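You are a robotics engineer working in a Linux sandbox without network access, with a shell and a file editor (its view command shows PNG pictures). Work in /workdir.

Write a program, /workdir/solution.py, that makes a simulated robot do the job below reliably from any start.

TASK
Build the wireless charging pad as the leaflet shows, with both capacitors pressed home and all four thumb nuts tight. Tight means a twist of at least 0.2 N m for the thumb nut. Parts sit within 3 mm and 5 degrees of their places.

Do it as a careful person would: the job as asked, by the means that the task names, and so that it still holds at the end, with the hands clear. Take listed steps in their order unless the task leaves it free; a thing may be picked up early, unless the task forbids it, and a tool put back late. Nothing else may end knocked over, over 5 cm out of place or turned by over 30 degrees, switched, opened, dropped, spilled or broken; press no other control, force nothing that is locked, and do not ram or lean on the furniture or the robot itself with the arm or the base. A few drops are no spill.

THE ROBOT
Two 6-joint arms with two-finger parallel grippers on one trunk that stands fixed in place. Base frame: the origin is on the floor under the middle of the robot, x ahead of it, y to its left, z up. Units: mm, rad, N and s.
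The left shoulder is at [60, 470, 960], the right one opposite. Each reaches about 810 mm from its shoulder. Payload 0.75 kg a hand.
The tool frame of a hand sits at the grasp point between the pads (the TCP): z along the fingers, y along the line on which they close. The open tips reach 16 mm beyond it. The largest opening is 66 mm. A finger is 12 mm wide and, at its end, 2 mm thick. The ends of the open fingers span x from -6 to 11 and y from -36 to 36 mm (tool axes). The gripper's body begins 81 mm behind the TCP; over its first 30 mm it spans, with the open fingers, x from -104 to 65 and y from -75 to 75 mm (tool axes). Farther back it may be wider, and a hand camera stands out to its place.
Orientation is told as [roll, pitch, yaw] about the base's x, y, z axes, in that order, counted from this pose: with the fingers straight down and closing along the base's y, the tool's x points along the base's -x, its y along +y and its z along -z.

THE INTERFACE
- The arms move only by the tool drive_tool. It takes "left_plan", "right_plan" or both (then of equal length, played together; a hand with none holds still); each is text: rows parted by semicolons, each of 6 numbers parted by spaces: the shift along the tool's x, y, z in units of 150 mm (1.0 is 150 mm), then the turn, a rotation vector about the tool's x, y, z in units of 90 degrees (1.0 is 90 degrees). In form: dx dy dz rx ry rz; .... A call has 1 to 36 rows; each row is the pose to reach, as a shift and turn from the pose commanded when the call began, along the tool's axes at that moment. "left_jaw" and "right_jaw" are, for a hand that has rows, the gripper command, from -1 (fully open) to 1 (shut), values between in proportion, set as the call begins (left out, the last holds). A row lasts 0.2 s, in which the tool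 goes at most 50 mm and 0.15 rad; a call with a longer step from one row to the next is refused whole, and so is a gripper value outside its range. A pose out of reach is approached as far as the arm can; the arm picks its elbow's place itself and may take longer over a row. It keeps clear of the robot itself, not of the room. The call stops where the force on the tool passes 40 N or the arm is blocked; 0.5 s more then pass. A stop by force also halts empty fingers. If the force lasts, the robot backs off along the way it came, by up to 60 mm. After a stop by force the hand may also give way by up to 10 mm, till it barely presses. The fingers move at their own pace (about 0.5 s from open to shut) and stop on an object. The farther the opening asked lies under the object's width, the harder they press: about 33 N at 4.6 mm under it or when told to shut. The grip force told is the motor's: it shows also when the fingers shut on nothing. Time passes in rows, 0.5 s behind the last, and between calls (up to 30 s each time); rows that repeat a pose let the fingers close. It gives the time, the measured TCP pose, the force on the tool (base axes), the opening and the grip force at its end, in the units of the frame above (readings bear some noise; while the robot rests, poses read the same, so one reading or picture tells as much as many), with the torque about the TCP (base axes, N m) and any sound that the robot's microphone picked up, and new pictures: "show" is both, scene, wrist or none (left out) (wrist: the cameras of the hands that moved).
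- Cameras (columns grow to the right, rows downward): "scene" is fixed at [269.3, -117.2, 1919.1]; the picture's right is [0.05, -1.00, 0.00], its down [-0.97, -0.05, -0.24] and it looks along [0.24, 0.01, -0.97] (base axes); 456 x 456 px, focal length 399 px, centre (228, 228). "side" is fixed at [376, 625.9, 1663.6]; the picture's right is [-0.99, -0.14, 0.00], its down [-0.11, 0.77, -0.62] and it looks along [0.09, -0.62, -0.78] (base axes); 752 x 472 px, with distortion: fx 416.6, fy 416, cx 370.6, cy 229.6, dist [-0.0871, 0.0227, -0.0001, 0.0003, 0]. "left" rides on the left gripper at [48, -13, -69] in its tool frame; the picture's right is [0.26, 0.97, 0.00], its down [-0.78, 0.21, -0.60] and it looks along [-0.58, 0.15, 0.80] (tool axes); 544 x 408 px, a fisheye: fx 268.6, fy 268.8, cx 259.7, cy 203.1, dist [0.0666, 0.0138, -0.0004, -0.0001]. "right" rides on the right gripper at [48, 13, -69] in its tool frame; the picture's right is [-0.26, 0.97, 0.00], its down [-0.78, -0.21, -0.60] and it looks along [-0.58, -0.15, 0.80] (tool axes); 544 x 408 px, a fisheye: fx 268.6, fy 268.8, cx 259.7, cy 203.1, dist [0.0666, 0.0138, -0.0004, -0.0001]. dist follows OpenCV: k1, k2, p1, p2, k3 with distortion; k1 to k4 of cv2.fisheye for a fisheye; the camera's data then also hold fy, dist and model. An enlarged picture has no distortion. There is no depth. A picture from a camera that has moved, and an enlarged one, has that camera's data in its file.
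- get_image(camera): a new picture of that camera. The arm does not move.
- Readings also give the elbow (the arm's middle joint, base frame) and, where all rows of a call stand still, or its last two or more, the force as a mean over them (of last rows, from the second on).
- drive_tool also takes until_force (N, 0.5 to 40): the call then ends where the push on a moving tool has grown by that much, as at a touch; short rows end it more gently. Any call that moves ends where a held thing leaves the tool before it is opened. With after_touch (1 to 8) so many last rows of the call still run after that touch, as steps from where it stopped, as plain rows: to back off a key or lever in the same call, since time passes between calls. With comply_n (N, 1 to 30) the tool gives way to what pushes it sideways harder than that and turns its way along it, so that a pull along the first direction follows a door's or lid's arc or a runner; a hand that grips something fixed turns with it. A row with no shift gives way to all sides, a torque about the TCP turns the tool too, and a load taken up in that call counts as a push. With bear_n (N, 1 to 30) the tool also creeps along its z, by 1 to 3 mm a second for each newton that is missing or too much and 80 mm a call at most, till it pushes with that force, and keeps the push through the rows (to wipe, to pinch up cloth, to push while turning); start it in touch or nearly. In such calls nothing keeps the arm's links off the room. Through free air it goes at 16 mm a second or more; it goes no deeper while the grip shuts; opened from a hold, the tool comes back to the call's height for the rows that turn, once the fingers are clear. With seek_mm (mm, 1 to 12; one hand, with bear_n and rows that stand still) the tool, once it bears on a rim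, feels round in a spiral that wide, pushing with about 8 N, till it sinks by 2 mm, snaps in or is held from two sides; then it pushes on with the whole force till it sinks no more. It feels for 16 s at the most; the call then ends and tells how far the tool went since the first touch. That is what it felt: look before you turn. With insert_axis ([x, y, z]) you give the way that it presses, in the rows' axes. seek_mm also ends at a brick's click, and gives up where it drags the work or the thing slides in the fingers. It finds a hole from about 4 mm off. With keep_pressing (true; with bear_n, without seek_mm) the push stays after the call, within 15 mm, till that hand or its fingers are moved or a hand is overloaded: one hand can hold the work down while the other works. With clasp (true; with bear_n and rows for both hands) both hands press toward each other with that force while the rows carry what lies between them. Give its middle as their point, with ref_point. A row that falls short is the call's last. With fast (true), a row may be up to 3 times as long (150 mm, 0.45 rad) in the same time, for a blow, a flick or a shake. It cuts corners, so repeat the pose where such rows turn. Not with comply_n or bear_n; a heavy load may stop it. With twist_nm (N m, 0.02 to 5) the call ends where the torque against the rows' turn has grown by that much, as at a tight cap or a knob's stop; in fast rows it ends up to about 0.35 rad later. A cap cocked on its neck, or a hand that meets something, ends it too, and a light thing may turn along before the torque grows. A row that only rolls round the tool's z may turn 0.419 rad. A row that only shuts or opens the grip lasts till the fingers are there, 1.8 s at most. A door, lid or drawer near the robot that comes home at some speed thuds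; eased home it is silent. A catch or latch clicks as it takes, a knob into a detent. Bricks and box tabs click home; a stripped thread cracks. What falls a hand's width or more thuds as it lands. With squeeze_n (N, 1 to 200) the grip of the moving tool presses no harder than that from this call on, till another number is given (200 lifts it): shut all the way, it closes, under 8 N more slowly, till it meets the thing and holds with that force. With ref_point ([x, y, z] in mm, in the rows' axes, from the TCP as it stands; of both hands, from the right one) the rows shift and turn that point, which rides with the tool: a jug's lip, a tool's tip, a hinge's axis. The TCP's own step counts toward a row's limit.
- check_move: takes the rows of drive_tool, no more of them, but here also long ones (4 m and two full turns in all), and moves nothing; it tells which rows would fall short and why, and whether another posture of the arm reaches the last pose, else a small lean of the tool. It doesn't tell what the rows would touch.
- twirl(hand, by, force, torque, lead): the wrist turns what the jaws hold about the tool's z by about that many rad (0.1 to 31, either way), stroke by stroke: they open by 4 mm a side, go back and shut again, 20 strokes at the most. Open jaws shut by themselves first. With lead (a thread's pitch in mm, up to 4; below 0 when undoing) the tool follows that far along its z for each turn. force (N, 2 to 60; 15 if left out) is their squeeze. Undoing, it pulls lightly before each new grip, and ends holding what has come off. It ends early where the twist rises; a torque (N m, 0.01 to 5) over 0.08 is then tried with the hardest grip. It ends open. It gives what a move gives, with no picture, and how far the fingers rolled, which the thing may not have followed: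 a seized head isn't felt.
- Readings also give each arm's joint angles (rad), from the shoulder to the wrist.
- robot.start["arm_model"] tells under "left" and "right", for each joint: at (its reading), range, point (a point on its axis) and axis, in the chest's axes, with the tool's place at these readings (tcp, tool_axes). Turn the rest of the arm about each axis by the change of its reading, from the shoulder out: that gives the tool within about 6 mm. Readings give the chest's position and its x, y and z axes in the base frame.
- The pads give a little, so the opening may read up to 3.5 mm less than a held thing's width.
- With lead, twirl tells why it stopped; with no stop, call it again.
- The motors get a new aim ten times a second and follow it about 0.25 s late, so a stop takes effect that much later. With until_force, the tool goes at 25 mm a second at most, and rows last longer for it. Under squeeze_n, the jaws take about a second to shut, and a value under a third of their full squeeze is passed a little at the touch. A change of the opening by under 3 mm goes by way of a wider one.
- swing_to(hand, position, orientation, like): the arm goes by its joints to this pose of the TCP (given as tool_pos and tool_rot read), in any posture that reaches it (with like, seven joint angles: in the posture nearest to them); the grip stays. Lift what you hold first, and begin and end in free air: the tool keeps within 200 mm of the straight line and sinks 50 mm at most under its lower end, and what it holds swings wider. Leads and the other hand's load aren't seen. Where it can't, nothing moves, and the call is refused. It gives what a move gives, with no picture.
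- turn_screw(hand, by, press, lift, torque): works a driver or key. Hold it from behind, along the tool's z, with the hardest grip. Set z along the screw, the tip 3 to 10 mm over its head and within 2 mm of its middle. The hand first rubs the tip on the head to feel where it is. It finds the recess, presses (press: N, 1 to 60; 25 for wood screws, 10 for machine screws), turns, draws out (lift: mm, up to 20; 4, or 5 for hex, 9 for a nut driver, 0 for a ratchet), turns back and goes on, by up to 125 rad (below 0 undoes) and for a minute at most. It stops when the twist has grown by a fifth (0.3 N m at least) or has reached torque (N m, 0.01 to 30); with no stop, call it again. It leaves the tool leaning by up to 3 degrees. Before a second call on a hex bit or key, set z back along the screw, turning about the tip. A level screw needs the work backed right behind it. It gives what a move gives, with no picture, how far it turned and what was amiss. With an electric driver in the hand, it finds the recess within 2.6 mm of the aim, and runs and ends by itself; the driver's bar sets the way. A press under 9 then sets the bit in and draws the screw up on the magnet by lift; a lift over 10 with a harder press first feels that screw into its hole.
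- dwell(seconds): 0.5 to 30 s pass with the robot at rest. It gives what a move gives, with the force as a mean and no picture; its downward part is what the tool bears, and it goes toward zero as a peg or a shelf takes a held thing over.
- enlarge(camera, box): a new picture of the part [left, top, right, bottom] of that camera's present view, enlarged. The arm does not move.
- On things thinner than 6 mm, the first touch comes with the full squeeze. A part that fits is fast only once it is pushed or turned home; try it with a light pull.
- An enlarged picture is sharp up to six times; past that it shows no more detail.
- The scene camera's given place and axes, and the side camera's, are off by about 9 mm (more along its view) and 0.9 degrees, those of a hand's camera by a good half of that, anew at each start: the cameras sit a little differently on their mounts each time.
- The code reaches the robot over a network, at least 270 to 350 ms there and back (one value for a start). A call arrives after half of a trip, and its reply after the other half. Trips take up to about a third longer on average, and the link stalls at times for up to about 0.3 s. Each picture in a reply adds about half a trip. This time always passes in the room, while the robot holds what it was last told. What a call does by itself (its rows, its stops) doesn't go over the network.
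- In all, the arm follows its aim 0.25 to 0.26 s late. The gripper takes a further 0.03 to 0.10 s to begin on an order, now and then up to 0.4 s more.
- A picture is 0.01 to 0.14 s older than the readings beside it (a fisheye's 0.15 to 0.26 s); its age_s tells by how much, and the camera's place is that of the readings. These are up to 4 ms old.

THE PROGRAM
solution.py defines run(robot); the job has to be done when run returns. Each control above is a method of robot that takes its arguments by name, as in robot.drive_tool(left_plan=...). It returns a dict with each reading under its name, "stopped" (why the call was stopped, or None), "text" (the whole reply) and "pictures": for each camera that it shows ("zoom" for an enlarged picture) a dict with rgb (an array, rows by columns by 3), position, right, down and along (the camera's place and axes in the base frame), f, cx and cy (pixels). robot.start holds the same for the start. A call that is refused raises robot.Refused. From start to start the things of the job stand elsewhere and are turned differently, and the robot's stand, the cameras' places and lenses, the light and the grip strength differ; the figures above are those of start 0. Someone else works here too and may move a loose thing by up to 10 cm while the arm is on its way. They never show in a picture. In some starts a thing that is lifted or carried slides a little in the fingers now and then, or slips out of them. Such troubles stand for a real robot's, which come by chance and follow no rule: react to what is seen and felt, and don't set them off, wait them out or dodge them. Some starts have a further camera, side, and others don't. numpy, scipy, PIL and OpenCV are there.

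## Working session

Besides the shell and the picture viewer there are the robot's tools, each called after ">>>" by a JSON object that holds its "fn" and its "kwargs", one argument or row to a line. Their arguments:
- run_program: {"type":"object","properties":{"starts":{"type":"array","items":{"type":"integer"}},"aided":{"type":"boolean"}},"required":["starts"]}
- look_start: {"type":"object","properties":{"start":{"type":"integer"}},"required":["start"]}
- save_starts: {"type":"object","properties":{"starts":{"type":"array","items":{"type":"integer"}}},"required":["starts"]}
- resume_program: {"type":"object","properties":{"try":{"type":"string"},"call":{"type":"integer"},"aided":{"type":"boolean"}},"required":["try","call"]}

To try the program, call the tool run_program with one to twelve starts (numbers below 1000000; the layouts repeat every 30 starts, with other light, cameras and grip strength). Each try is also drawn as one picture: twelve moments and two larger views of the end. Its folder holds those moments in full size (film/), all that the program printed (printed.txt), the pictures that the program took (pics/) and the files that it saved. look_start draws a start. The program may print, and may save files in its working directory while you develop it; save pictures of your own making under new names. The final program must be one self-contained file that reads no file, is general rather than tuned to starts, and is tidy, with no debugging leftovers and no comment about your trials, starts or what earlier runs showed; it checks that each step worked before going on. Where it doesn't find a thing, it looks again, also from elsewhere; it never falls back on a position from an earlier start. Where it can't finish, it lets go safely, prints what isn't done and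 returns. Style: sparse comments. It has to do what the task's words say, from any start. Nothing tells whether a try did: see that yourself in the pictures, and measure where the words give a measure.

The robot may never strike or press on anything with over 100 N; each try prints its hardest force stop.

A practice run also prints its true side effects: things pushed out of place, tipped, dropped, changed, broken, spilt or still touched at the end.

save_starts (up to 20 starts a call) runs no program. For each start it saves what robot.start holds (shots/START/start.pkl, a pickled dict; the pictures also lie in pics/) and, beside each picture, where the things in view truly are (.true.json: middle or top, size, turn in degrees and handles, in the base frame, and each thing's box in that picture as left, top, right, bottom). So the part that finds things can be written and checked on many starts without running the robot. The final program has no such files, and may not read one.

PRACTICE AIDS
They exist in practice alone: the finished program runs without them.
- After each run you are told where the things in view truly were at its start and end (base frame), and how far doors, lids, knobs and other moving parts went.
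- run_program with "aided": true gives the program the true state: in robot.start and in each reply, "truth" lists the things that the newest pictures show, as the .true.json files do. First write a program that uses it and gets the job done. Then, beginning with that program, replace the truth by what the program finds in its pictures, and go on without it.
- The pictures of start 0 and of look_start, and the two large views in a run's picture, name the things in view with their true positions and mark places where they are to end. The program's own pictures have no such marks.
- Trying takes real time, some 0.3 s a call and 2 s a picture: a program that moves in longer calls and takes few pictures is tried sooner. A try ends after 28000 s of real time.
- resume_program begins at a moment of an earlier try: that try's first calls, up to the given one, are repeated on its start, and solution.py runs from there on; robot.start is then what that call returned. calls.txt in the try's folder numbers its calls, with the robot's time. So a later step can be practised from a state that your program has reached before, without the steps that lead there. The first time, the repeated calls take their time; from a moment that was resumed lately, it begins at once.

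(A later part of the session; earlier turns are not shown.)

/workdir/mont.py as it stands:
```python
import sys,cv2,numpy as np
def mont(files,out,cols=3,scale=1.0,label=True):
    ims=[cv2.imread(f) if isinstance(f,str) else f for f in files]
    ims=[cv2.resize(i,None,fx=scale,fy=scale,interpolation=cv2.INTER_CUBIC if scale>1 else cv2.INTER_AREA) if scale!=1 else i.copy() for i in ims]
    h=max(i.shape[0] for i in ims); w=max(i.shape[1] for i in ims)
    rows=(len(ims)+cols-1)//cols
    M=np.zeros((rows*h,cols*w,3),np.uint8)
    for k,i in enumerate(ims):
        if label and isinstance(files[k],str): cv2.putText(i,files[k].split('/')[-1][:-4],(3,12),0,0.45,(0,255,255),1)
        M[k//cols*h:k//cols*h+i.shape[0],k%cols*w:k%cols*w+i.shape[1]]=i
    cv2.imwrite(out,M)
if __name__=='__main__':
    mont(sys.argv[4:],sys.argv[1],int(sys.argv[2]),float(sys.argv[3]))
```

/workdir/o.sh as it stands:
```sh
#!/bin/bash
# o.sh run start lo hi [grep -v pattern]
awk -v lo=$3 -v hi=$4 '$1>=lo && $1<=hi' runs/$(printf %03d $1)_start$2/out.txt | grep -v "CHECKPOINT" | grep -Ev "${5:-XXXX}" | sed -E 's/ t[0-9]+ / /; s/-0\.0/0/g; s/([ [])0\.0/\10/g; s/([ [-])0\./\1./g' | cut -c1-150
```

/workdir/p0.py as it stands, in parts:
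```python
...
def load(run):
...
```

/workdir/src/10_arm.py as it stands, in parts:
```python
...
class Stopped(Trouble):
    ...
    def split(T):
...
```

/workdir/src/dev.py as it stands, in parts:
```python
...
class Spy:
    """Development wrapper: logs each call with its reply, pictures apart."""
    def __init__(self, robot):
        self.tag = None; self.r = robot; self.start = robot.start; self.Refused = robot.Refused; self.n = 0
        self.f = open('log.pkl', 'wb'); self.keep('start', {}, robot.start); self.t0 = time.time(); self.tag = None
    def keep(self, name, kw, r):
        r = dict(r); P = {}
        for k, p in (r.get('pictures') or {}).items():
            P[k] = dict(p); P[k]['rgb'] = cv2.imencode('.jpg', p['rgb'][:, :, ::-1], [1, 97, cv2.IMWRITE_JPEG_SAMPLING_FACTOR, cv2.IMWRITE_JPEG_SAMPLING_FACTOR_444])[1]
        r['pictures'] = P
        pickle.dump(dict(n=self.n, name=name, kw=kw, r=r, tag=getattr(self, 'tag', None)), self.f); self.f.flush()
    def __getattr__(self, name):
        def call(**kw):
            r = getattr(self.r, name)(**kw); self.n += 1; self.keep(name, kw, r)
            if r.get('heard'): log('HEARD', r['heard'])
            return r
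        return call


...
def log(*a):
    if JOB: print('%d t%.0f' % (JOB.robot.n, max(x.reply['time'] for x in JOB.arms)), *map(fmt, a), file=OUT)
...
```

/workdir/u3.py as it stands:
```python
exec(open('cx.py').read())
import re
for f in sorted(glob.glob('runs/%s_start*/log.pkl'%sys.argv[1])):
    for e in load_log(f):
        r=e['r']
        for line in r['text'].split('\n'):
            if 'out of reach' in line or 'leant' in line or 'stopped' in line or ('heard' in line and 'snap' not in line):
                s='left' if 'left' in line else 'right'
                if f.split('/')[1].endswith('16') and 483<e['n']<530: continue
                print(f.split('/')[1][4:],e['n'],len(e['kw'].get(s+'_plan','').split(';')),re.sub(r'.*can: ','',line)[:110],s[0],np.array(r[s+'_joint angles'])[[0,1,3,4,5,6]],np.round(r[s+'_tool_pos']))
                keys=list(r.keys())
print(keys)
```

```bash
cd /workdir && ./o.sh 24 43 742 782 'home'; echo ....; ./o.sh 24 43 868 900 'home'
```

```text
742 base .72 700 [-1.0 .2 -.6 0 -.2 -.1]
742 nut .59 206 seen -.66 expected 00
742 routes thumb nut [3.6 .6]
742 carry thumb nut r(431,-274,755 t7) w25 l16 q1.78 g9 -> r(350,82,802 t0) w25 l23 q0.87 g9 seat
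744 refit thumb nut .82 420 False [.5 .2 -.3 -2.3 -1.9 .3] 
747 reached [-1.3 .6 .6 0 .4 .1]
748 shut 23.40 of 24.70 32.70
748 held .94/0.55 193 px 1.4 NEW [.1 -.1 -1.0 -.2 1.0 -.4] w 23.4
748 skew [-.8 -1.1] [.2 .4 -.5 .5 -.1 0]
750 TROUBLE the right arm did not arrive
753 held .88/0.20 198 px 16.6 NEW [3.4 0 5.4 .4 11.8 1.4] w 23.7
755 down [-1.3 3.1 3.2 .3 -.1 .7]
758 refit thumb nut .52 206 True [1.0 1.4 0 0 0 0] 
758 routes thumb nut [3.6 .8]
758 carry thumb nut r(559,-311,752 t0) w25 l22 q1.45 g9 -> r(350,82,802 t0) w25 l23 q0.87 g9 seat
759 refit thumb nut .49 204 True [-.2 -.5 .1 0 0 0] 
761 reached [1.2 -.4 -.3 -.1 -.2 .2]
762 shut 24.20 of 24.70 32.40
762 held .69/0.32 206 px 5.1 NEW [1.0 .2 -3.1 -.9 10.1 -4.5] w 24.2
764 held .90/0.42 228 px 5.6 NEW [.7 -.3 .6 1.1 12.8 2.5] w 23.9
766 down [-.8 .9 2.5 -.2 -.3 .6]
769 refit thumb nut .50 208 True [2.0 2.2 0 0 0 0] 
769 routes thumb nut [3.6 .8]
769 carry thumb nut r(560,-309,752 t0) w25 l22 q1.44 g9 -> r(350,82,802 t0) w25 l23 q0.87 g9 seat
770 refit thumb nut .54 204 True [-1.5 -1.4 0 0 0 0] 
772 reached [.3 -1.2 -1.6 0 -.3 0]
773 shut 23.90 of 24.70 33.30
773 held .75/0.28 205 px 5.6 NEW [.6 .2 -3.0 -1.1 8.8 -5.5] w 23.9
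775 held .90/0.42 225 px 5.2 NEW [.5 -.3 .9 1.9 11.0 4.3] w 23.7
777 down [-.6 .4 2.5 -.2 -.2 .4]
780 refit thumb nut .57 208 True [2.4 2.5 0 0 0 0] 
780 routes thumb nut [3.6 .8]
780 carry thumb nut r(560,-307,752 t0) w25 l22 q1.44 g9 -> r(350,82,802 t0) w25 l23 q0.87 g9 seat
781 refit thumb nut .56 204 True [-1.5 -1.6 .1 0 0 0] 
....
868 refit thumb nut .62 204 True [2.3 1.5 0 0 0 0] 
868 routes thumb nut [3.6 .7]
868 carry thumb nut r(572,-291,753 t1) w25 l22 q1.34 g9 -> r(350,82,802 t0) w25 l23 q0.87 g9 seat
869 refit thumb nut .58 208 True [-.1 .2 .1 -.1 0 0] 
871 reached [-.2 -.3 0 0 -.1 -.1]
872 shut 23.40 of 24.70 33.20
872 held .90/0.21 197 px 4.3 NEW [.7 0 -3.3 -.2 5.1 -2.2] w 23.4
874 held .87/0.25 196 px 5.0 NEW [.4 -.2 2.5 -.9 -.2 0] w 23.4
876 down [-.5 3.6 2.0 .3 -.1 .3]
879 refit thumb nut .68 208 True [1.9 .9 .2 0 0 0] 
879 routes thumb nut [3.6 .8]
879 carry thumb nut r(574,-286,753 t1) w25 l22 q1.26 g9 -> r(350,82,802 t0) w25 l23 q0.87 g9 seat
880 refit thumb nut .68 208 True [-.7 -.2 .3 0 -.1 0] 
882 reached [-1.0 .6 -.5 -.1 0 -.2]
883 shut 23.90 of 24.70 32.80
883 held .81/0.19 203 px 3.9 NEW [-.2 -.3 -1.9 -.8 -.3 0] w 23.9
883 skew [-1.7 .3] [1.1 1.4 -1.4 -.2 .1 -.1]
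885 held .47/0.44 204 px 1.1  [-.1 -.1 -.4 -.2 -1.9 0] w 25.0
885 base .14 700 [-.2 .2 -.1 0 0 -.2]
885 TROUBLE the base is not where it was
887 held .43/0.43 204 px .4  [-.1 -.1 .1 -.1 -.9 .2] w 25.0
889 down [-6.0 1.5 -1.5 -.2 .7 .2]
890 TROUBLE stopped in row 2 (right hand): the held thing left the tool; the commanded pose is now the measured one
896 found thumb nut
898 base again .27 700 [-105.6 20.3 .8 0 -.2 -8.4]
898 TROUBLE the base was not found
```

```bash
cd /workdir && python3 u3.py 024 | cut -c1-220 | head -40
```

```text
start42 50 7 stopped in row 7 (left hand): the held thing left the tool; the commanded pose is now the measured one l [ 0.96  0.88  1.06  0.02  1.09 -0.64] [383.  -1. 799.]
start43 890 1 stopped in row 2 (right hand): the held thing left the tool; the commanded pose is now the measured one l [ 0.07 -0.39  2.16  0.02  1.38  0.09] [ 293.  450. 1001.]
start47 38 1 stopped in row 15 (right hand): the held thing left the tool; the commanded pose is now the measured one l [ 0.08 -0.38  2.15  0.08  1.4   0.11] [ 292.  435. 1003.]
start54 91 19 stopped in row 15 (left hand): the held thing left the tool; the commanded pose is now the measured one l [ 0.9   0.8   1.13 -0.01  1.22 -0.71] [392.  50. 821.]
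start54 656 1 stopped in row 14 (right hand): the held thing left the tool; the commanded pose is now the measured one l [ 0.08 -0.39  2.16  0.    1.36  0.08] [ 295.  450. 1000.]
start55 274 14 stopped in row 14 (left hand): the force on the tool passed its limit at 41 N (the readings are from after the l [ 0.36  0.21  2.35 -0.73  0.64  0.13] [370. 438. 807.]
start56 722 7 stopped in row 7 (left hand): the held thing left the tool; the commanded pose is now the measured one l [ 0.6   0.53  1.7   0.16  0.87 -1.14] [416. 195. 808.]
start58 716 19 stopped in row 19 (left hand): the held thing left the tool; the commanded pose is now the measured one l [ 0.7   0.84  1.08 -0.03  1.21 -0.66] [481. 122. 812.]
['stopped', 'text', 'time', 'left_tool_pos', 'left_tool_rot', 'left_wrist_force', 'left_moment', 'left_gripper_width', 'left_grip_force', 'left_joint angles', 'left_elbow', 'right_tool_pos', 'right_tool_rot', 'right_wris
```

```bash
cd /workdir && cat > t10.py <<'E'
import sys,pickle,numpy as np
np.set_printoptions(precision=2,suppress=True,linewidth=200)
def L(p):
    f=open(p,'rb')
    while True:
        try: yield pickle.load(f)
        except Exception: return
run,lo,hi=sys.argv[1],int(sys.argv[2]),int(sys.argv[3])
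for e in L('runs/%s/log.pkl'%run):
    if lo<=e['n']<=hi:
        r=e['r']; side='left' if 'left_plan' in e['kw'] or e['kw'].get('hand')=='left' else 'right'
        print(e['n'],e['name'],side[0],len(e['kw'].get(side+'_plan','').split(';')),'t%.0f'%r['time'],np.array(r[side+'_tool_pos']),np.array(r[side+'_joint angles']),'F',np.array(r[side+'_wrist_force']),'w',r[side+'_gripper_width'],r['stopped'] or '', r['text'].split('\n')[0][:int(sys.argv[4]) if len(sys.argv)>4 else 0])
        if 'T' in sys.argv:
            for t in r.get('truth') or []: print('    ',t.get('name'),t.get('middle') or t.get('top'),t.get('turn'),t.get('tilt'))
E
python3 t10.py 024_start43 748 752 200; python3 t10.py 024_start43 883 890 100;  python3 t10.py 024_start43 885 885 0 T; cat sn.py
```

```text
748 drive_tool r 5 t2156 [ 427.5 -268.   767.3] [ 0.44  0.49  0.    1.98  0.26  0.49 -1.12] F [ 0.9 -0.3  4. ] w 23.4  time: 2155.6
749 drive_tool r 7 t2158 [ 423.3 -270.7  805.9] [ 0.45  0.39  0.    1.97  0.21  0.61 -1.06] F [ 0.6 -0.3 -9.6] w 23.4  time: 2158.0
750 drive_tool r 22 t2163 [354.4  69.2 840.6] [ 1.09  0.82  0.    1.07 -0.08  0.9   0.1 ] F [ -9.5 -26.1  -1.7] w 23.9  time: 2163.3
751 drive_tool r 9 t2166 [352.8  65.4 896.4] [ 1.09  0.76  0.    0.99 -0.08  1.06  0.1 ] F [ 1.6  2.2 -8.8] w 24.7  time: 2166.1
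752 swing_to r 1 t2167 [352.5  65.3 896.6] [ 1.09  0.76  0.    0.99 -0.08  1.06  0.1 ] F [ 1.8  2.9 -2.6] w 24.7  time: 2167.1
883 drive_tool r 5 t2523 [ 568.9 -281.1  764.6] [ 0.28  0.76  0.    1.47  0.35  0.66 -1.03] F [2.8 0.8 5.4] w 23.9  time: 2523.2
884 drive_tool r 7 t2526 [ 566.2 -282.9  800.8] [ 0.28  0.69  0.    1.46  0.31  0.75 -0.97] F [ 0.8 -0.1 -9.4] w 23.9  time: 2525.6
885 drive_tool r 24 t2531 [349.9  83.2 849.5] [ 1.11  0.83  0.    1.04 -0.1   0.89  0.11] F [-3.4 -8.5 -2.1] w 25.0  time: 2531.4
886 drive_tool r 9 t2535 [350.5  82.  908.6] [ 1.11  0.78  0.    0.92 -0.1   1.07  0.1 ] F [-0.3 -1.4 -8.3] w 24.7  time: 2534.8
887 drive_tool r 12 t2538 [368.  -16.7 835.4] [ 0.98  0.59  0.    1.53 -0.02  0.64 -0.08] F [ 3.2  8.3 -6.6] w 25.0  time: 2538.3
888 drive_tool r 11 t2542 [367.3 -15.6 814.5] [ 0.98  0.63  0.    1.54 -0.02  0.58 -0.07] F [ 1.1  2.4 -1.2] w 24.2  time: 2541.8
889 drive_tool r 2 t2543 [366.9 -15.6 812. ] [ 0.98  0.63  0.    1.55 -0.02  0.57 -0.07] F [ 1.   1.3 -2.7] w 24.2  time: 2543.0
890 drive_tool r 2 t2545 [366.2 -14.5 812. ] [ 0.98  0.63  0.    1.55 -0.02  0.57 -0.07] F [ 0.4  1.4 -0.1] w 0.0 stopped in row 2 (right hand): the held thing left the tool; the commanded pose is now the measured one time: 2544.6
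885 drive_tool r 24 t2531 [349.9  83.2 849.5] [ 1.11  0.83  0.    1.04 -0.1   0.89  0.11] F [-3.4 -8.5 -2.1] w 25.0  
     pad base None None 1
     ferrite bar None None 1
     ferrite bar None None 1
     ferrite bar None None 1
     ferrite bar None None 1
     ferrite bar None None 1
     ferrite bar None None 1
     copper coil None None 1
     clear cover None None 1
     spacer None None 1
     spacer None None 1
     spacer None None 1
     spacer None None 1
     film capacitor None None 1
     film capacitor None None 1
     thumb nut None None 1
import sys,glob,cv2,numpy as np
from mont import mont
# sn.py size cols run:pattern ...
size,cols=int(sys.argv[1]),int(sys.argv[2]); ims=[]
for a in sys.argv[3:]:
    run,pats=a.split(':'); r,s=run.split('_')
    for pat in pats.split(','):
        if '-' in pat:
            lo,rest=pat.split('-'); hi=''.join(c for c in rest if c.isdigit()); nm=rest[len(hi):]
            fs=[f for f in sorted(glob.glob(f'runs/{int(r):03d}_start{s}/snaps/*_{nm}*.jpg')) if int(lo)<=int(f.split('/')[-1][:4])<=int(hi)]
        else:
            n=''.join(c for c in pat if c.isdigit()); nm=pat[len(n):]
            fs=sorted(glob.glob(f'runs/{int(r):03d}_start{s}/snaps/{("%04d"%int(n)) if n else "*"}_{nm}*.jpg'))
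        for f in fs:
            im=cv2.imread(f); k=size/im.shape[1]; im=cv2.resize(im,None,fx=k,fy=k,interpolation=cv2.INTER_AREA if k<1 else cv2.INTER_CUBIC)
            cv2.putText(im,s+' '+f.split('/')[-1].lstrip('0').rsplit('_',1)[0],(2,12),0,.42,(0,255,255),1); ims.append(im)
mont(ims,'v/a.png',cols)
```

View /workdir/runs/024_start43/film.png

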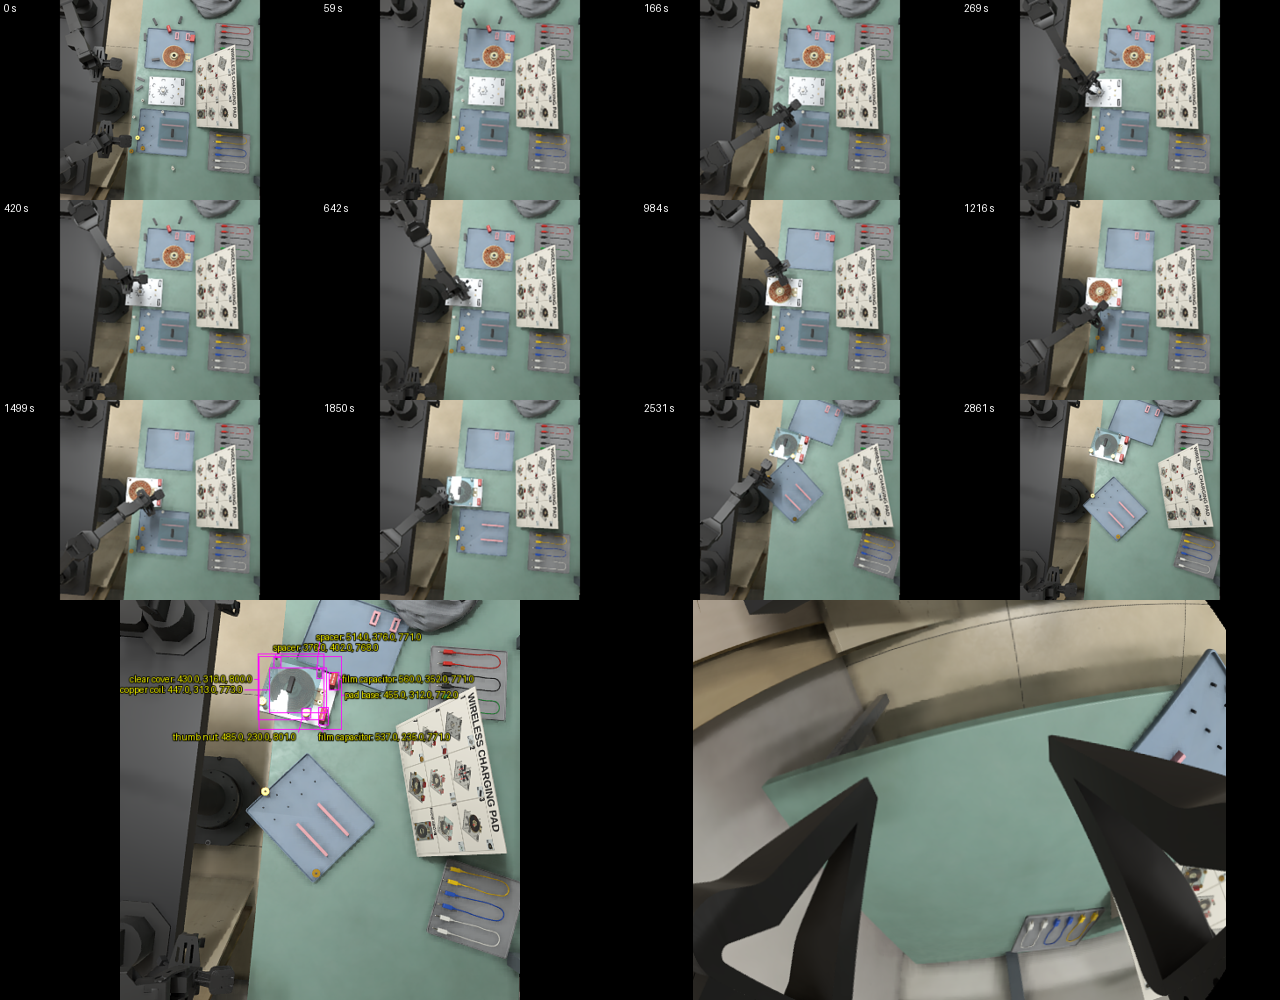

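```bash
cd /workdir && cat > t11.py <<'E'
import sys,pickle,numpy as np,cv2
from mont import mont
def L(p):
    f=open(p,'rb')
    while True:
        try: yield pickle.load(f)
        except Exception: return
ims=[]; size,cols=int(sys.argv[1]),int(sys.argv[2])
for a in sys.argv[3:]:
    run,ns=a.split(':'); r,s=run.split('_'); ns=[int(n) for n in ns.split(',')]
    for e in L('runs/%03d_start%s/log.pkl'%(int(r),s)):
        if e['n'] in ns:
            for k,p in e['r']['pictures'].items():
                im=cv2.imdecode(p['rgb'],1); im=np.uint8(255*(im/255.)**.8); f=size/im.shape[1]; im=cv2.resize(im,None,fx=f,fy=f,interpolation=cv2.INTER_AREA if f<1 else cv2.INTER_CUBIC)
                cv2.putText(im,'%s %d %s'%(s,e['n'],k),(2,12),0,.45,(0,255,255),1); ims.append(im)
        if e['n']>max(ns): break
mont(ims,'v/a.png',cols)
E
python3 t11.py 400 4 24_43:744,748,750,753,756,759,762,764,880,883,885,887; ls runs/024_start43/film
```

```text
00_0s.png
01_59s.png
02_166s.png
03_269s.png
04_420s.png
05_642s.png
06_984s.png
07_1216s.png
08_1499s.png
09_1850s.png
10_2531s.png
11_2861s.png
```

View /workdir/v/a.png

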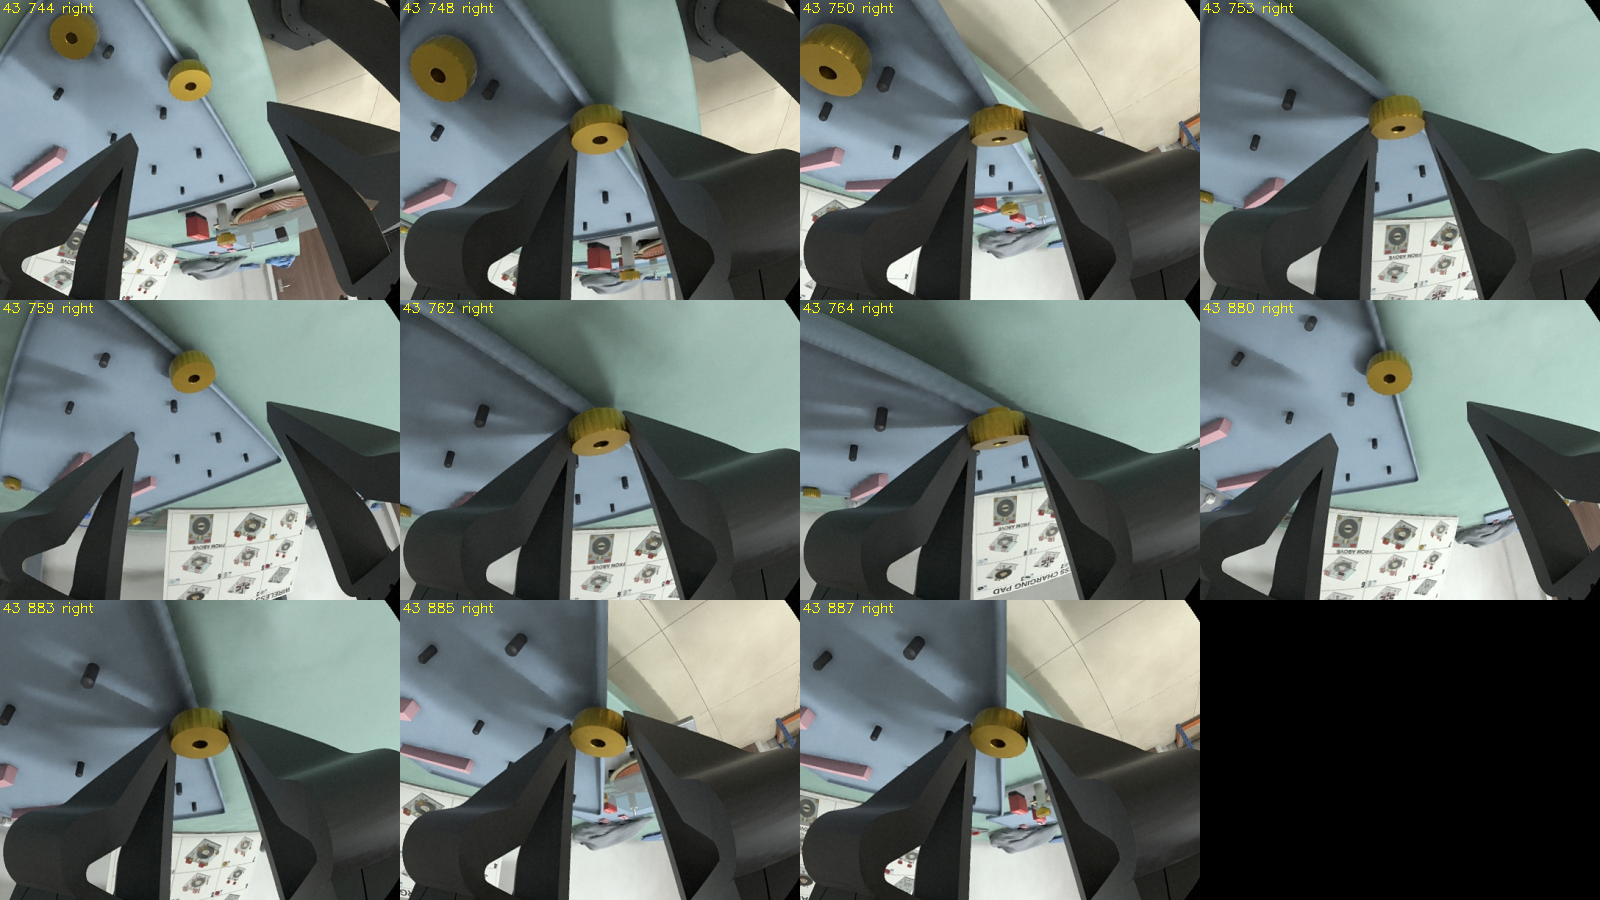

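```bash
cd /workdir && grep -E "found thumb" runs/024_start43/out.txt | head -3; grep -h "found thumb" runs/0*/out.txt | grep -oE "\([-0-9]+,[-0-9]+,[0-9]+ t[0-9]+\)" | awk -F'[ ,)]' '{print $3, $4}' | sort | uniq -c | sort -k1nr | head -30; python3 - <<'E'
import cv2,pickle,numpy as np
from mont import mont
ims=[]
for f in ['runs/024_start43/film/00_0s.png','runs/024_start43/film/09_1850s.png']:
    im=cv2.imread(f); print(im.shape); h,w=im.shape[:2]
    ims.append(cv2.resize(im[int(h*.5):int(h*.85),int(w*.3):int(w*.7)],None,fx=4,fy=4,interpolation=cv2.INTER_CUBIC))
mont(ims,'v/a.png',2)
E
```

```text
32 t121 found thumb nut 0.72/1.71 (400,-357,747 t0) 0.74/1.68 (458,-216,752 t0) 0.68/1.63 (468,-334,752 t0) 0.70/1.55 (431,-274,755 t7)
896 t2563 found thumb nut
    143 747 t0
     67 752 t0
      2 753 t7
      1 752 t5
      1 755 t7
      1 758 t180
      1 802 t0
(400, 640, 3)
(400, 640, 3)
```

View /workdir/v/a.png

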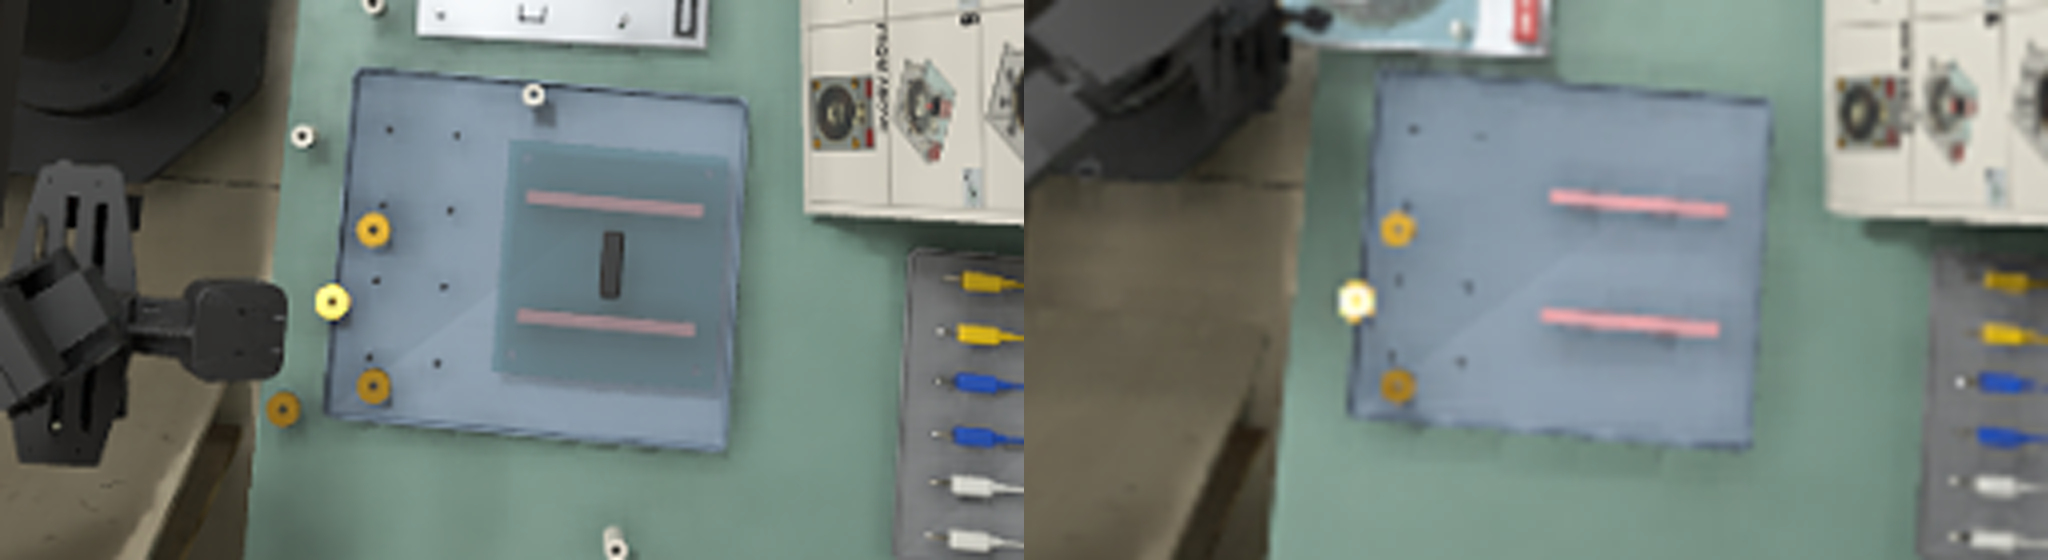

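```bash
cd /workdir && grep -E "found thumb" runs/0*/out.txt | grep -E "t[5-9]\)|t1[0-9]+\)" | cut -c1-190; ./o.sh 24 54 541 604 'home|base|lined|routes'; echo ...;  ./o.sh 24 54 660 740 'home|base|routes'
```

```text
runs/021_start6/out.txt:32 t122 found thumb nut 0.73/1.70 (414,-206,747 t0) 0.73/1.65 (397,-38,747 t0) 0.68/1.55 (463,-376,758 t180) 0.65/1.42 (395,-277,747 t0)
runs/023_start13/out.txt:32 t120 found thumb nut 0.72/1.70 (400,-357,747 t0) 0.70/1.63 (458,-217,752 t0) 0.68/1.61 (468,-334,752 t0) 0.60/1.48 (431,-274,753 t7)
runs/023_start6/out.txt:32 t122 found thumb nut 0.75/1.73 (414,-207,747 t0) 0.73/1.63 (397,-38,747 t0) 0.67/1.57 (463,-376,753 t7) 0.65/1.43 (395,-277,747 t0)
runs/024_start42/out.txt:32 t122 found thumb nut 0.72/1.66 (385,-348,747 t0) 0.71/1.65 (366,-161,747 t0) 0.68/1.52 (479,-148,752 t5) 0.68/1.41 (461,-209,752 t0)
runs/024_start43/out.txt:32 t121 found thumb nut 0.72/1.71 (400,-357,747 t0) 0.74/1.68 (458,-216,752 t0) 0.68/1.63 (468,-334,752 t0) 0.70/1.55 (431,-274,755 t7)
541 nut .67 204 seen .91 expected 00
541 carry thumb nut r(588,-448,747 t0) w25 l15 q1.33 g9 -> r(324,79,802 t0) w25 l15 q0.79 g9 seat
542 refit thumb nut .78 208 True [-1.0 .3 .3 0 0 0] 
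547 reached [-3.5 1.3 -1.8 -.1 .4 0]
548 shut 23.90 of 24.70 26.10
548 held .88/0.83 189 px .4 NEW [.5 .1 -.8 -.1 -.4 .4] w 23.9
548 skew [-.3 .5] [.3 -.1 -.3 0 .5 0]
550 held .90/0.90 186 px .3  [.1 .1 -.2 .2 .1 .6] w 23.7
552 down [1.2 -.6 0 -.1 -.1 -.1]
555 refit thumb nut .76 208 True [1.3 -.5 .3 0 -.1 0] 
555 carry thumb nut r(590,-449,748 t0) w25 l15 q1.33 g9 -> r(324,79,802 t0) w25 l15 q0.79 g9 seat
556 refit thumb nut .82 208 True [-.6 .3 .3 0 0 0] 
558 reached [-1.6 -1.0 -1.2 0 .3 0]
559 shut 23.70 of 24.70 25.80
559 held .91/0.62 186 px 1.3 NEW [.7 .1 -.3 .2 -.3 -.3] w 23.7
559 skew [.5 .6] [-.4 .1 .4 0 .6 0]
561 held .91/0.90 183 px .5  [.3 0 -.2 0 .3 -.7] w 23.4
562 held .94/0.94 183 px .3  [.2 0 -.1 0 .2 -.5] w 23.4
563 held .94/0.93 183 px .4  [.2 0 -.1 0 .2 -.6] w 23.4
564 lower 8.50 [-.1 .2 13.4 .1 .3 .1] [-.1 -.3 6.5]
565 held .93/0.93 183 px .4  [.2 0 -.2 0 .2 -.8] w 23.4
566 held .94/0.93 184 px .3  [.2 0 -.1 .1 .2 -.4] w 23.4
567 held .94/0.93 184 px .4  [.2 0 -.1 0 .2 -.6] w 23.4
568 lower 8.50 [-.2 .2 13.2 .1 0 -.2] [-1.0 -1.0 6.8]
569 held .94/0.93 183 px .5  [.2 0 -.1 -.1 .3 -1.0] w 23.4
570 held .94/0.93 183 px .4  [.2 0 -.1 0 .3 -.7] w 23.4
571 held .92/0.92 183 px .4  [.2 0 -.1 0 .3 -.6] w 23.4
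572 held .94/0.94 183 px .4  [.2 0 -.1 0 .3 -.6] w 23.4
573 lower 8.50 [.3 2.1 13.9 .3 -.2 .4] [.5 -1.0 6.8]
574 held .93/0.93 183 px .4  [.2 0 -.1 -.1 .2 -.7] w 23.4
575 held .93/0.92 183 px .4  [.2 0 -.1 0 .3 -.7] w 23.4
576 lower 8.50 [1.4 2.9 13.3 .6 -.2 0] [2.5 1.8 8.4]
577 held .93/0.79 184 px .9  [.2 0 -.1 0 2.6 -.6] w 23.4
578 held .94/0.79 184 px .8  [.1 0 0 0 2.5 -.5] w 23.4
579 lower 8.50 [-1.0 .1 12.8 .1 -.3 0] [1.1 -.6 8.8]
580 held .93/0.78 184 px .9  [.1 0 0 0 2.6 -.5] w 23.4
581 held .95/0.78 184 px .9  [.2 0 -.1 0 2.6 -.5] w 23.4
582 lower 8.50 [.6 .1 13.1 0 0 -.1] [-.2 -1.4 7.3]
584 held .92/0.76 184 px .9  [.2 0 -.1 0 2.8 -.4] w 23.4
586 down [1.4 2.0 1.7 .2 -.1 .1]
589 refit thumb nut .78 208 True [2.8 1.3 .3 0 0 0] 
589 carry thumb nut l(420,-48,802 t0) w25 l22 q0.83 g9 -> l(463,73,802 t0) w25 l23 q1.26 g9 seat
591 refit thumb nut .87 206 True [-.4 .6 .3 -.1 0 0] 
593 reached [-.6 .2 .2 -.2 0 .1]
594 shut 23.90 of 24.70 25.50
594 held .91/0.85 194 px .6 NEW [.1 0 -.5 0 -.5 0] w 23.9
594 skew [0 .4] [0 0 0 .4 .2 0]
596 held .87/0.87 195 px .2  [.1 0 -.1 0 .3 0] w 23.9
597 held .91/0.90 193 px .2  [.1 0 0 .1 .2 .2] w 23.9
598 lower 8.50 [-.4 -.2 9.4 -.1 -.1 .2] [1.1 -1.2 1.8]
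599 lower 5.50 [-.5 .1 6.6 -.1 -.1 .2] [-.9 -.2 3.6]
600 held .87/0.87 195 px .2  [.1 0 0 -.1 .2 .1] w 23.9
600 in [-.4 .3 6.6 -.1 0 .1]
604 inspect thumb nut .84 414 [.2 0 6.3 -1.2 .2 0]
604 tighten left 41 lean 0
...
662 found thumb nut .66/1.57 (400,-367,752 t0)
662 carry thumb nut r(400,-367,752 t0) w25 l15 q1.65 g9 -> r(324,80,802 t0) w25 l15 q0.81 g9 seat
663 refit thumb nut .81 198 True [-.3 -.3 0 0 0 0] 
666 reached [-1.2 0 -.1 .1 .3 -.4]
667 shut 23.40 of 24.70 26.00
667 held .74/0.49 166 px 2.0 NEW [.3 .3 .8 0 -.5 0] w 23.4
667 skew [1.4 .6] [-.4 .1 1.3 -.1 .6 .1]
669 held .77/0.71 164 px .4  [-.2 0 .1 0 .9 -.2] w 23.4
670 held .81/0.76 165 px .4  [-.3 0 .3 .2 .7 -.5] w 23.4
670 lined up [0 0] [1.0 -.7 19.4 .2 -.2 0]
671 held .80/0.74 165 px .4  [-.3 -.1 .3 .1 .5 -.2] w 23.4
671 lined up [0 0] [2.1 -.2 20.1 .1 -.3 .3]
672 held .79/0.73 165 px .4  [-.4 -.1 .4 .2 .5 -.3] w 23.4
672 lined up [0 0] [.5 .6 17.4 .1 -.2 .3]
673 lower 8.50 [-.5 1.4 10.1 .1 -.2 .2] [1.0 .3 2.5]
674 lower 5.50 [-.4 1.2 7.0 .2 -.2 0] [1.0 1.4 2.0]
675 held .77/0.73 165 px .3  [-.3 -.1 .3 0 .7 -.1] w 23.4
675 in [.6 1.1 6.2 .2 -.3 .1]
679 inspect thumb nut .49 408 [.6 .2 6.2 .4 .5 0]
679 tighten left 41 lean 0
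681 nut .71 155 seen -2.87 expected 6.21
685 reached [-1.2 .6 0 .1 .2 -.1]
686 spun 41 [-.7 .7 -.7 -.2 -.1 -.2] g 9
687 nut .52 199 seen -2.49 expected 3.56
688 spun 41 [-2.7 .8 -.7 -.2 -.1 -.3] g 7
689 nut .62 200 seen -2.67 expected 2.73
690 spun 41 [-2.5 .2 -.9 -.1 0 -.1] g 7
691 nut .58 199 seen -2.67 expected .81
692 spun 27 [-1.7 1.6 -2.3 -.1 -.1 -.6] g 8
693 nut .62 199 seen -2.69 expected .27
694 shut 23.40 of 24.70 26.10
714 clinch 40 4 4 7 12 8 9 4 2 2 9 10 8 1 5 1 4 7 3 8 4  g 26 [-3.3 .5 -.7 0 .2 -.1]
715 nut .38 199 seen 6.08 expected 00
716 shut 23.40 of 24.70 25.90
736 clinch 40 10 13 12 11 8 11 4 3 10 6 9 8 3 5 6 8 6 0 11 6  g 26 [-4.3 .5 -.3 .2 .1 -.1]
737 nut .40 198 seen 3.80 expected 00
738 shut 23.40 of 24.70 25.90
```

```bash
cd /workdir && python3 sn.py 200 8 24_54:562h,567h,577h,662f,663r,667h,672h,675h,679i,681n,687n,715n,737n,894-1000n | head; python3 - <<'E'
import cv2
im=cv2.imread('/workdir/v/a.png'); cv2.imwrite('/workdir/v/a.png',im[:600])
E
```

```text
(no output)
```

View /workdir/v/a.png

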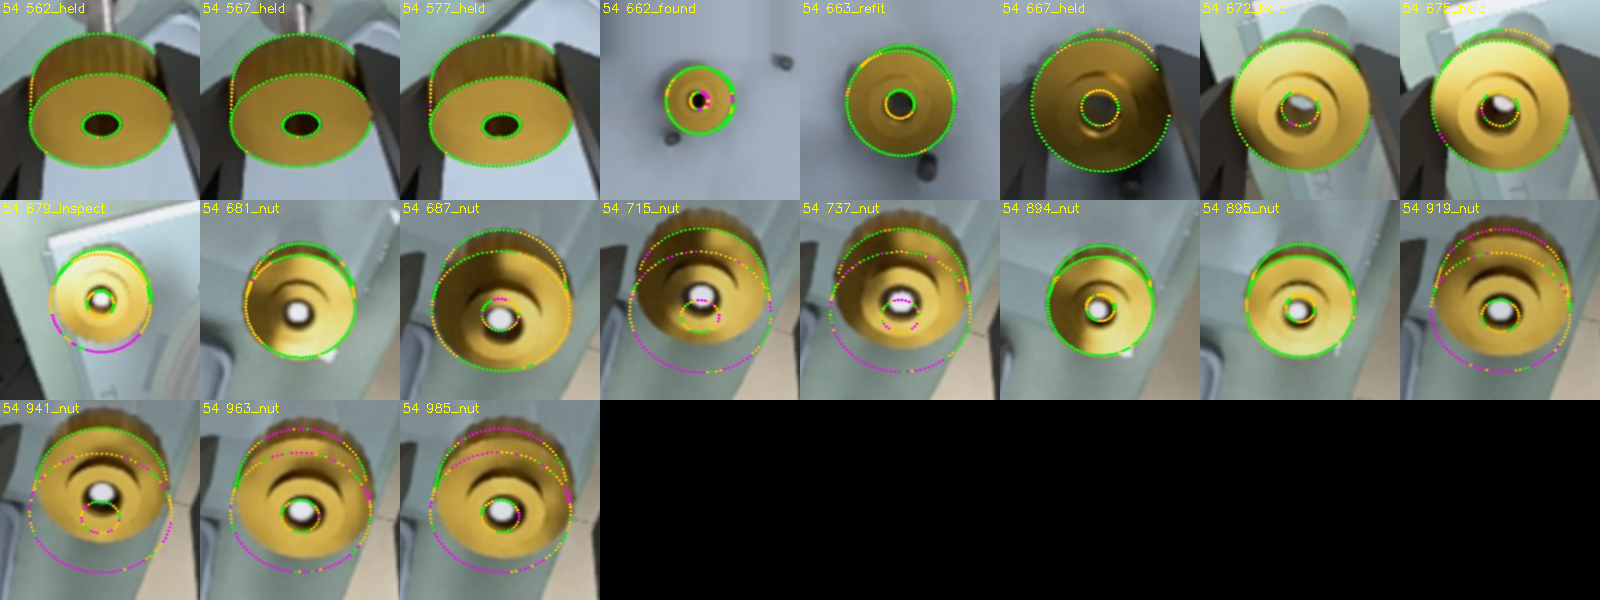

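```bash
cd /workdir && ./o.sh 24 54 561 582 'home|held|routes'; python3 t11.py 544 3 24_54:562,563,567,572,579,672
```

```text
561 base .57 700 [-.1 .1 .5 0 .1 -.1]
562 base .50 700 [-.4 .1 .6 .1 .1 0]
562 lined up [0 0] [1.4 -.7 17.7 0 0 .1]
563 base .49 700 [-.1 .1 .8 .1 .1 -.1]
563 lined up [0 0] [-.2 0 17.3 0 .3 .1]
564 lower 8.50 [-.1 .2 13.4 .1 .3 .1] [-.1 -.3 6.5]
565 base .55 700 [.5 0 .5 0 0 .1]
566 base .49 700 [-.2 0 .7 .1 .1 -.1]
566 lined up [.3 0] [0 1.2 16.9 .1 0 .1]
567 base .49 700 [-.2 -.1 .6 0 .1 .1]
567 lined up [.3 0] [-.2 -.5 15.6 0 0 -.1]
568 lower 8.50 [-.2 .2 13.2 .1 0 -.2] [-1.0 -1.0 6.8]
569 base .52 700 [.1 .1 .6 .1 .1 0]
570 base .50 700 [0 .1 .7 .1 .1 .1]
570 lined up [.3 .6] [-1.9 -.1 16.1 -.2 .2 0]
571 base .49 700 [.1 -.2 .7 .1 .1 0]
571 lined up [.3 .6] [1.8 .6 17.9 .3 -.1 -.1]
572 base .49 700 [-.1 0 .7 .1 .1 -.1]
572 lined up [.3 .6] [-.2 -.3 17.2 0 0 .3]
573 lower 8.50 [.3 2.1 13.9 .3 -.2 .4] [.5 -1.0 6.8]
574 base .55 700 [.3 .5 .6 0 .1 0]
575 base .49 700 [-.2 -.3 .7 .1 .1 0]
575 lined up [.9 .3] [.1 1.0 18.1 0 0 0]
576 lower 8.50 [1.4 2.9 13.3 .6 -.2 0] [2.5 1.8 8.4]
577 base .55 700 [0 .1 .5 0 0 0]
578 base .49 700 [-.3 .2 .5 .1 .1 0]
578 lined up [-.9 0] [-.7 .1 18.8 .1 -.2 -.1]
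579 lower 8.50 [-1.0 .1 12.8 .1 -.3 0] [1.1 -.6 8.8]
580 base .55 700 [.3 -.5 .8 0 .1 0]
581 base .49 700 [0 -.1 .7 .1 .1 0]
581 lined up [.9 -.6] [.4 -.3 17.3 -.1 -.1 -.1]
582 lower 8.50 [.6 .1 13.1 0 0 -.1] [-.2 -1.4 7.3]
```

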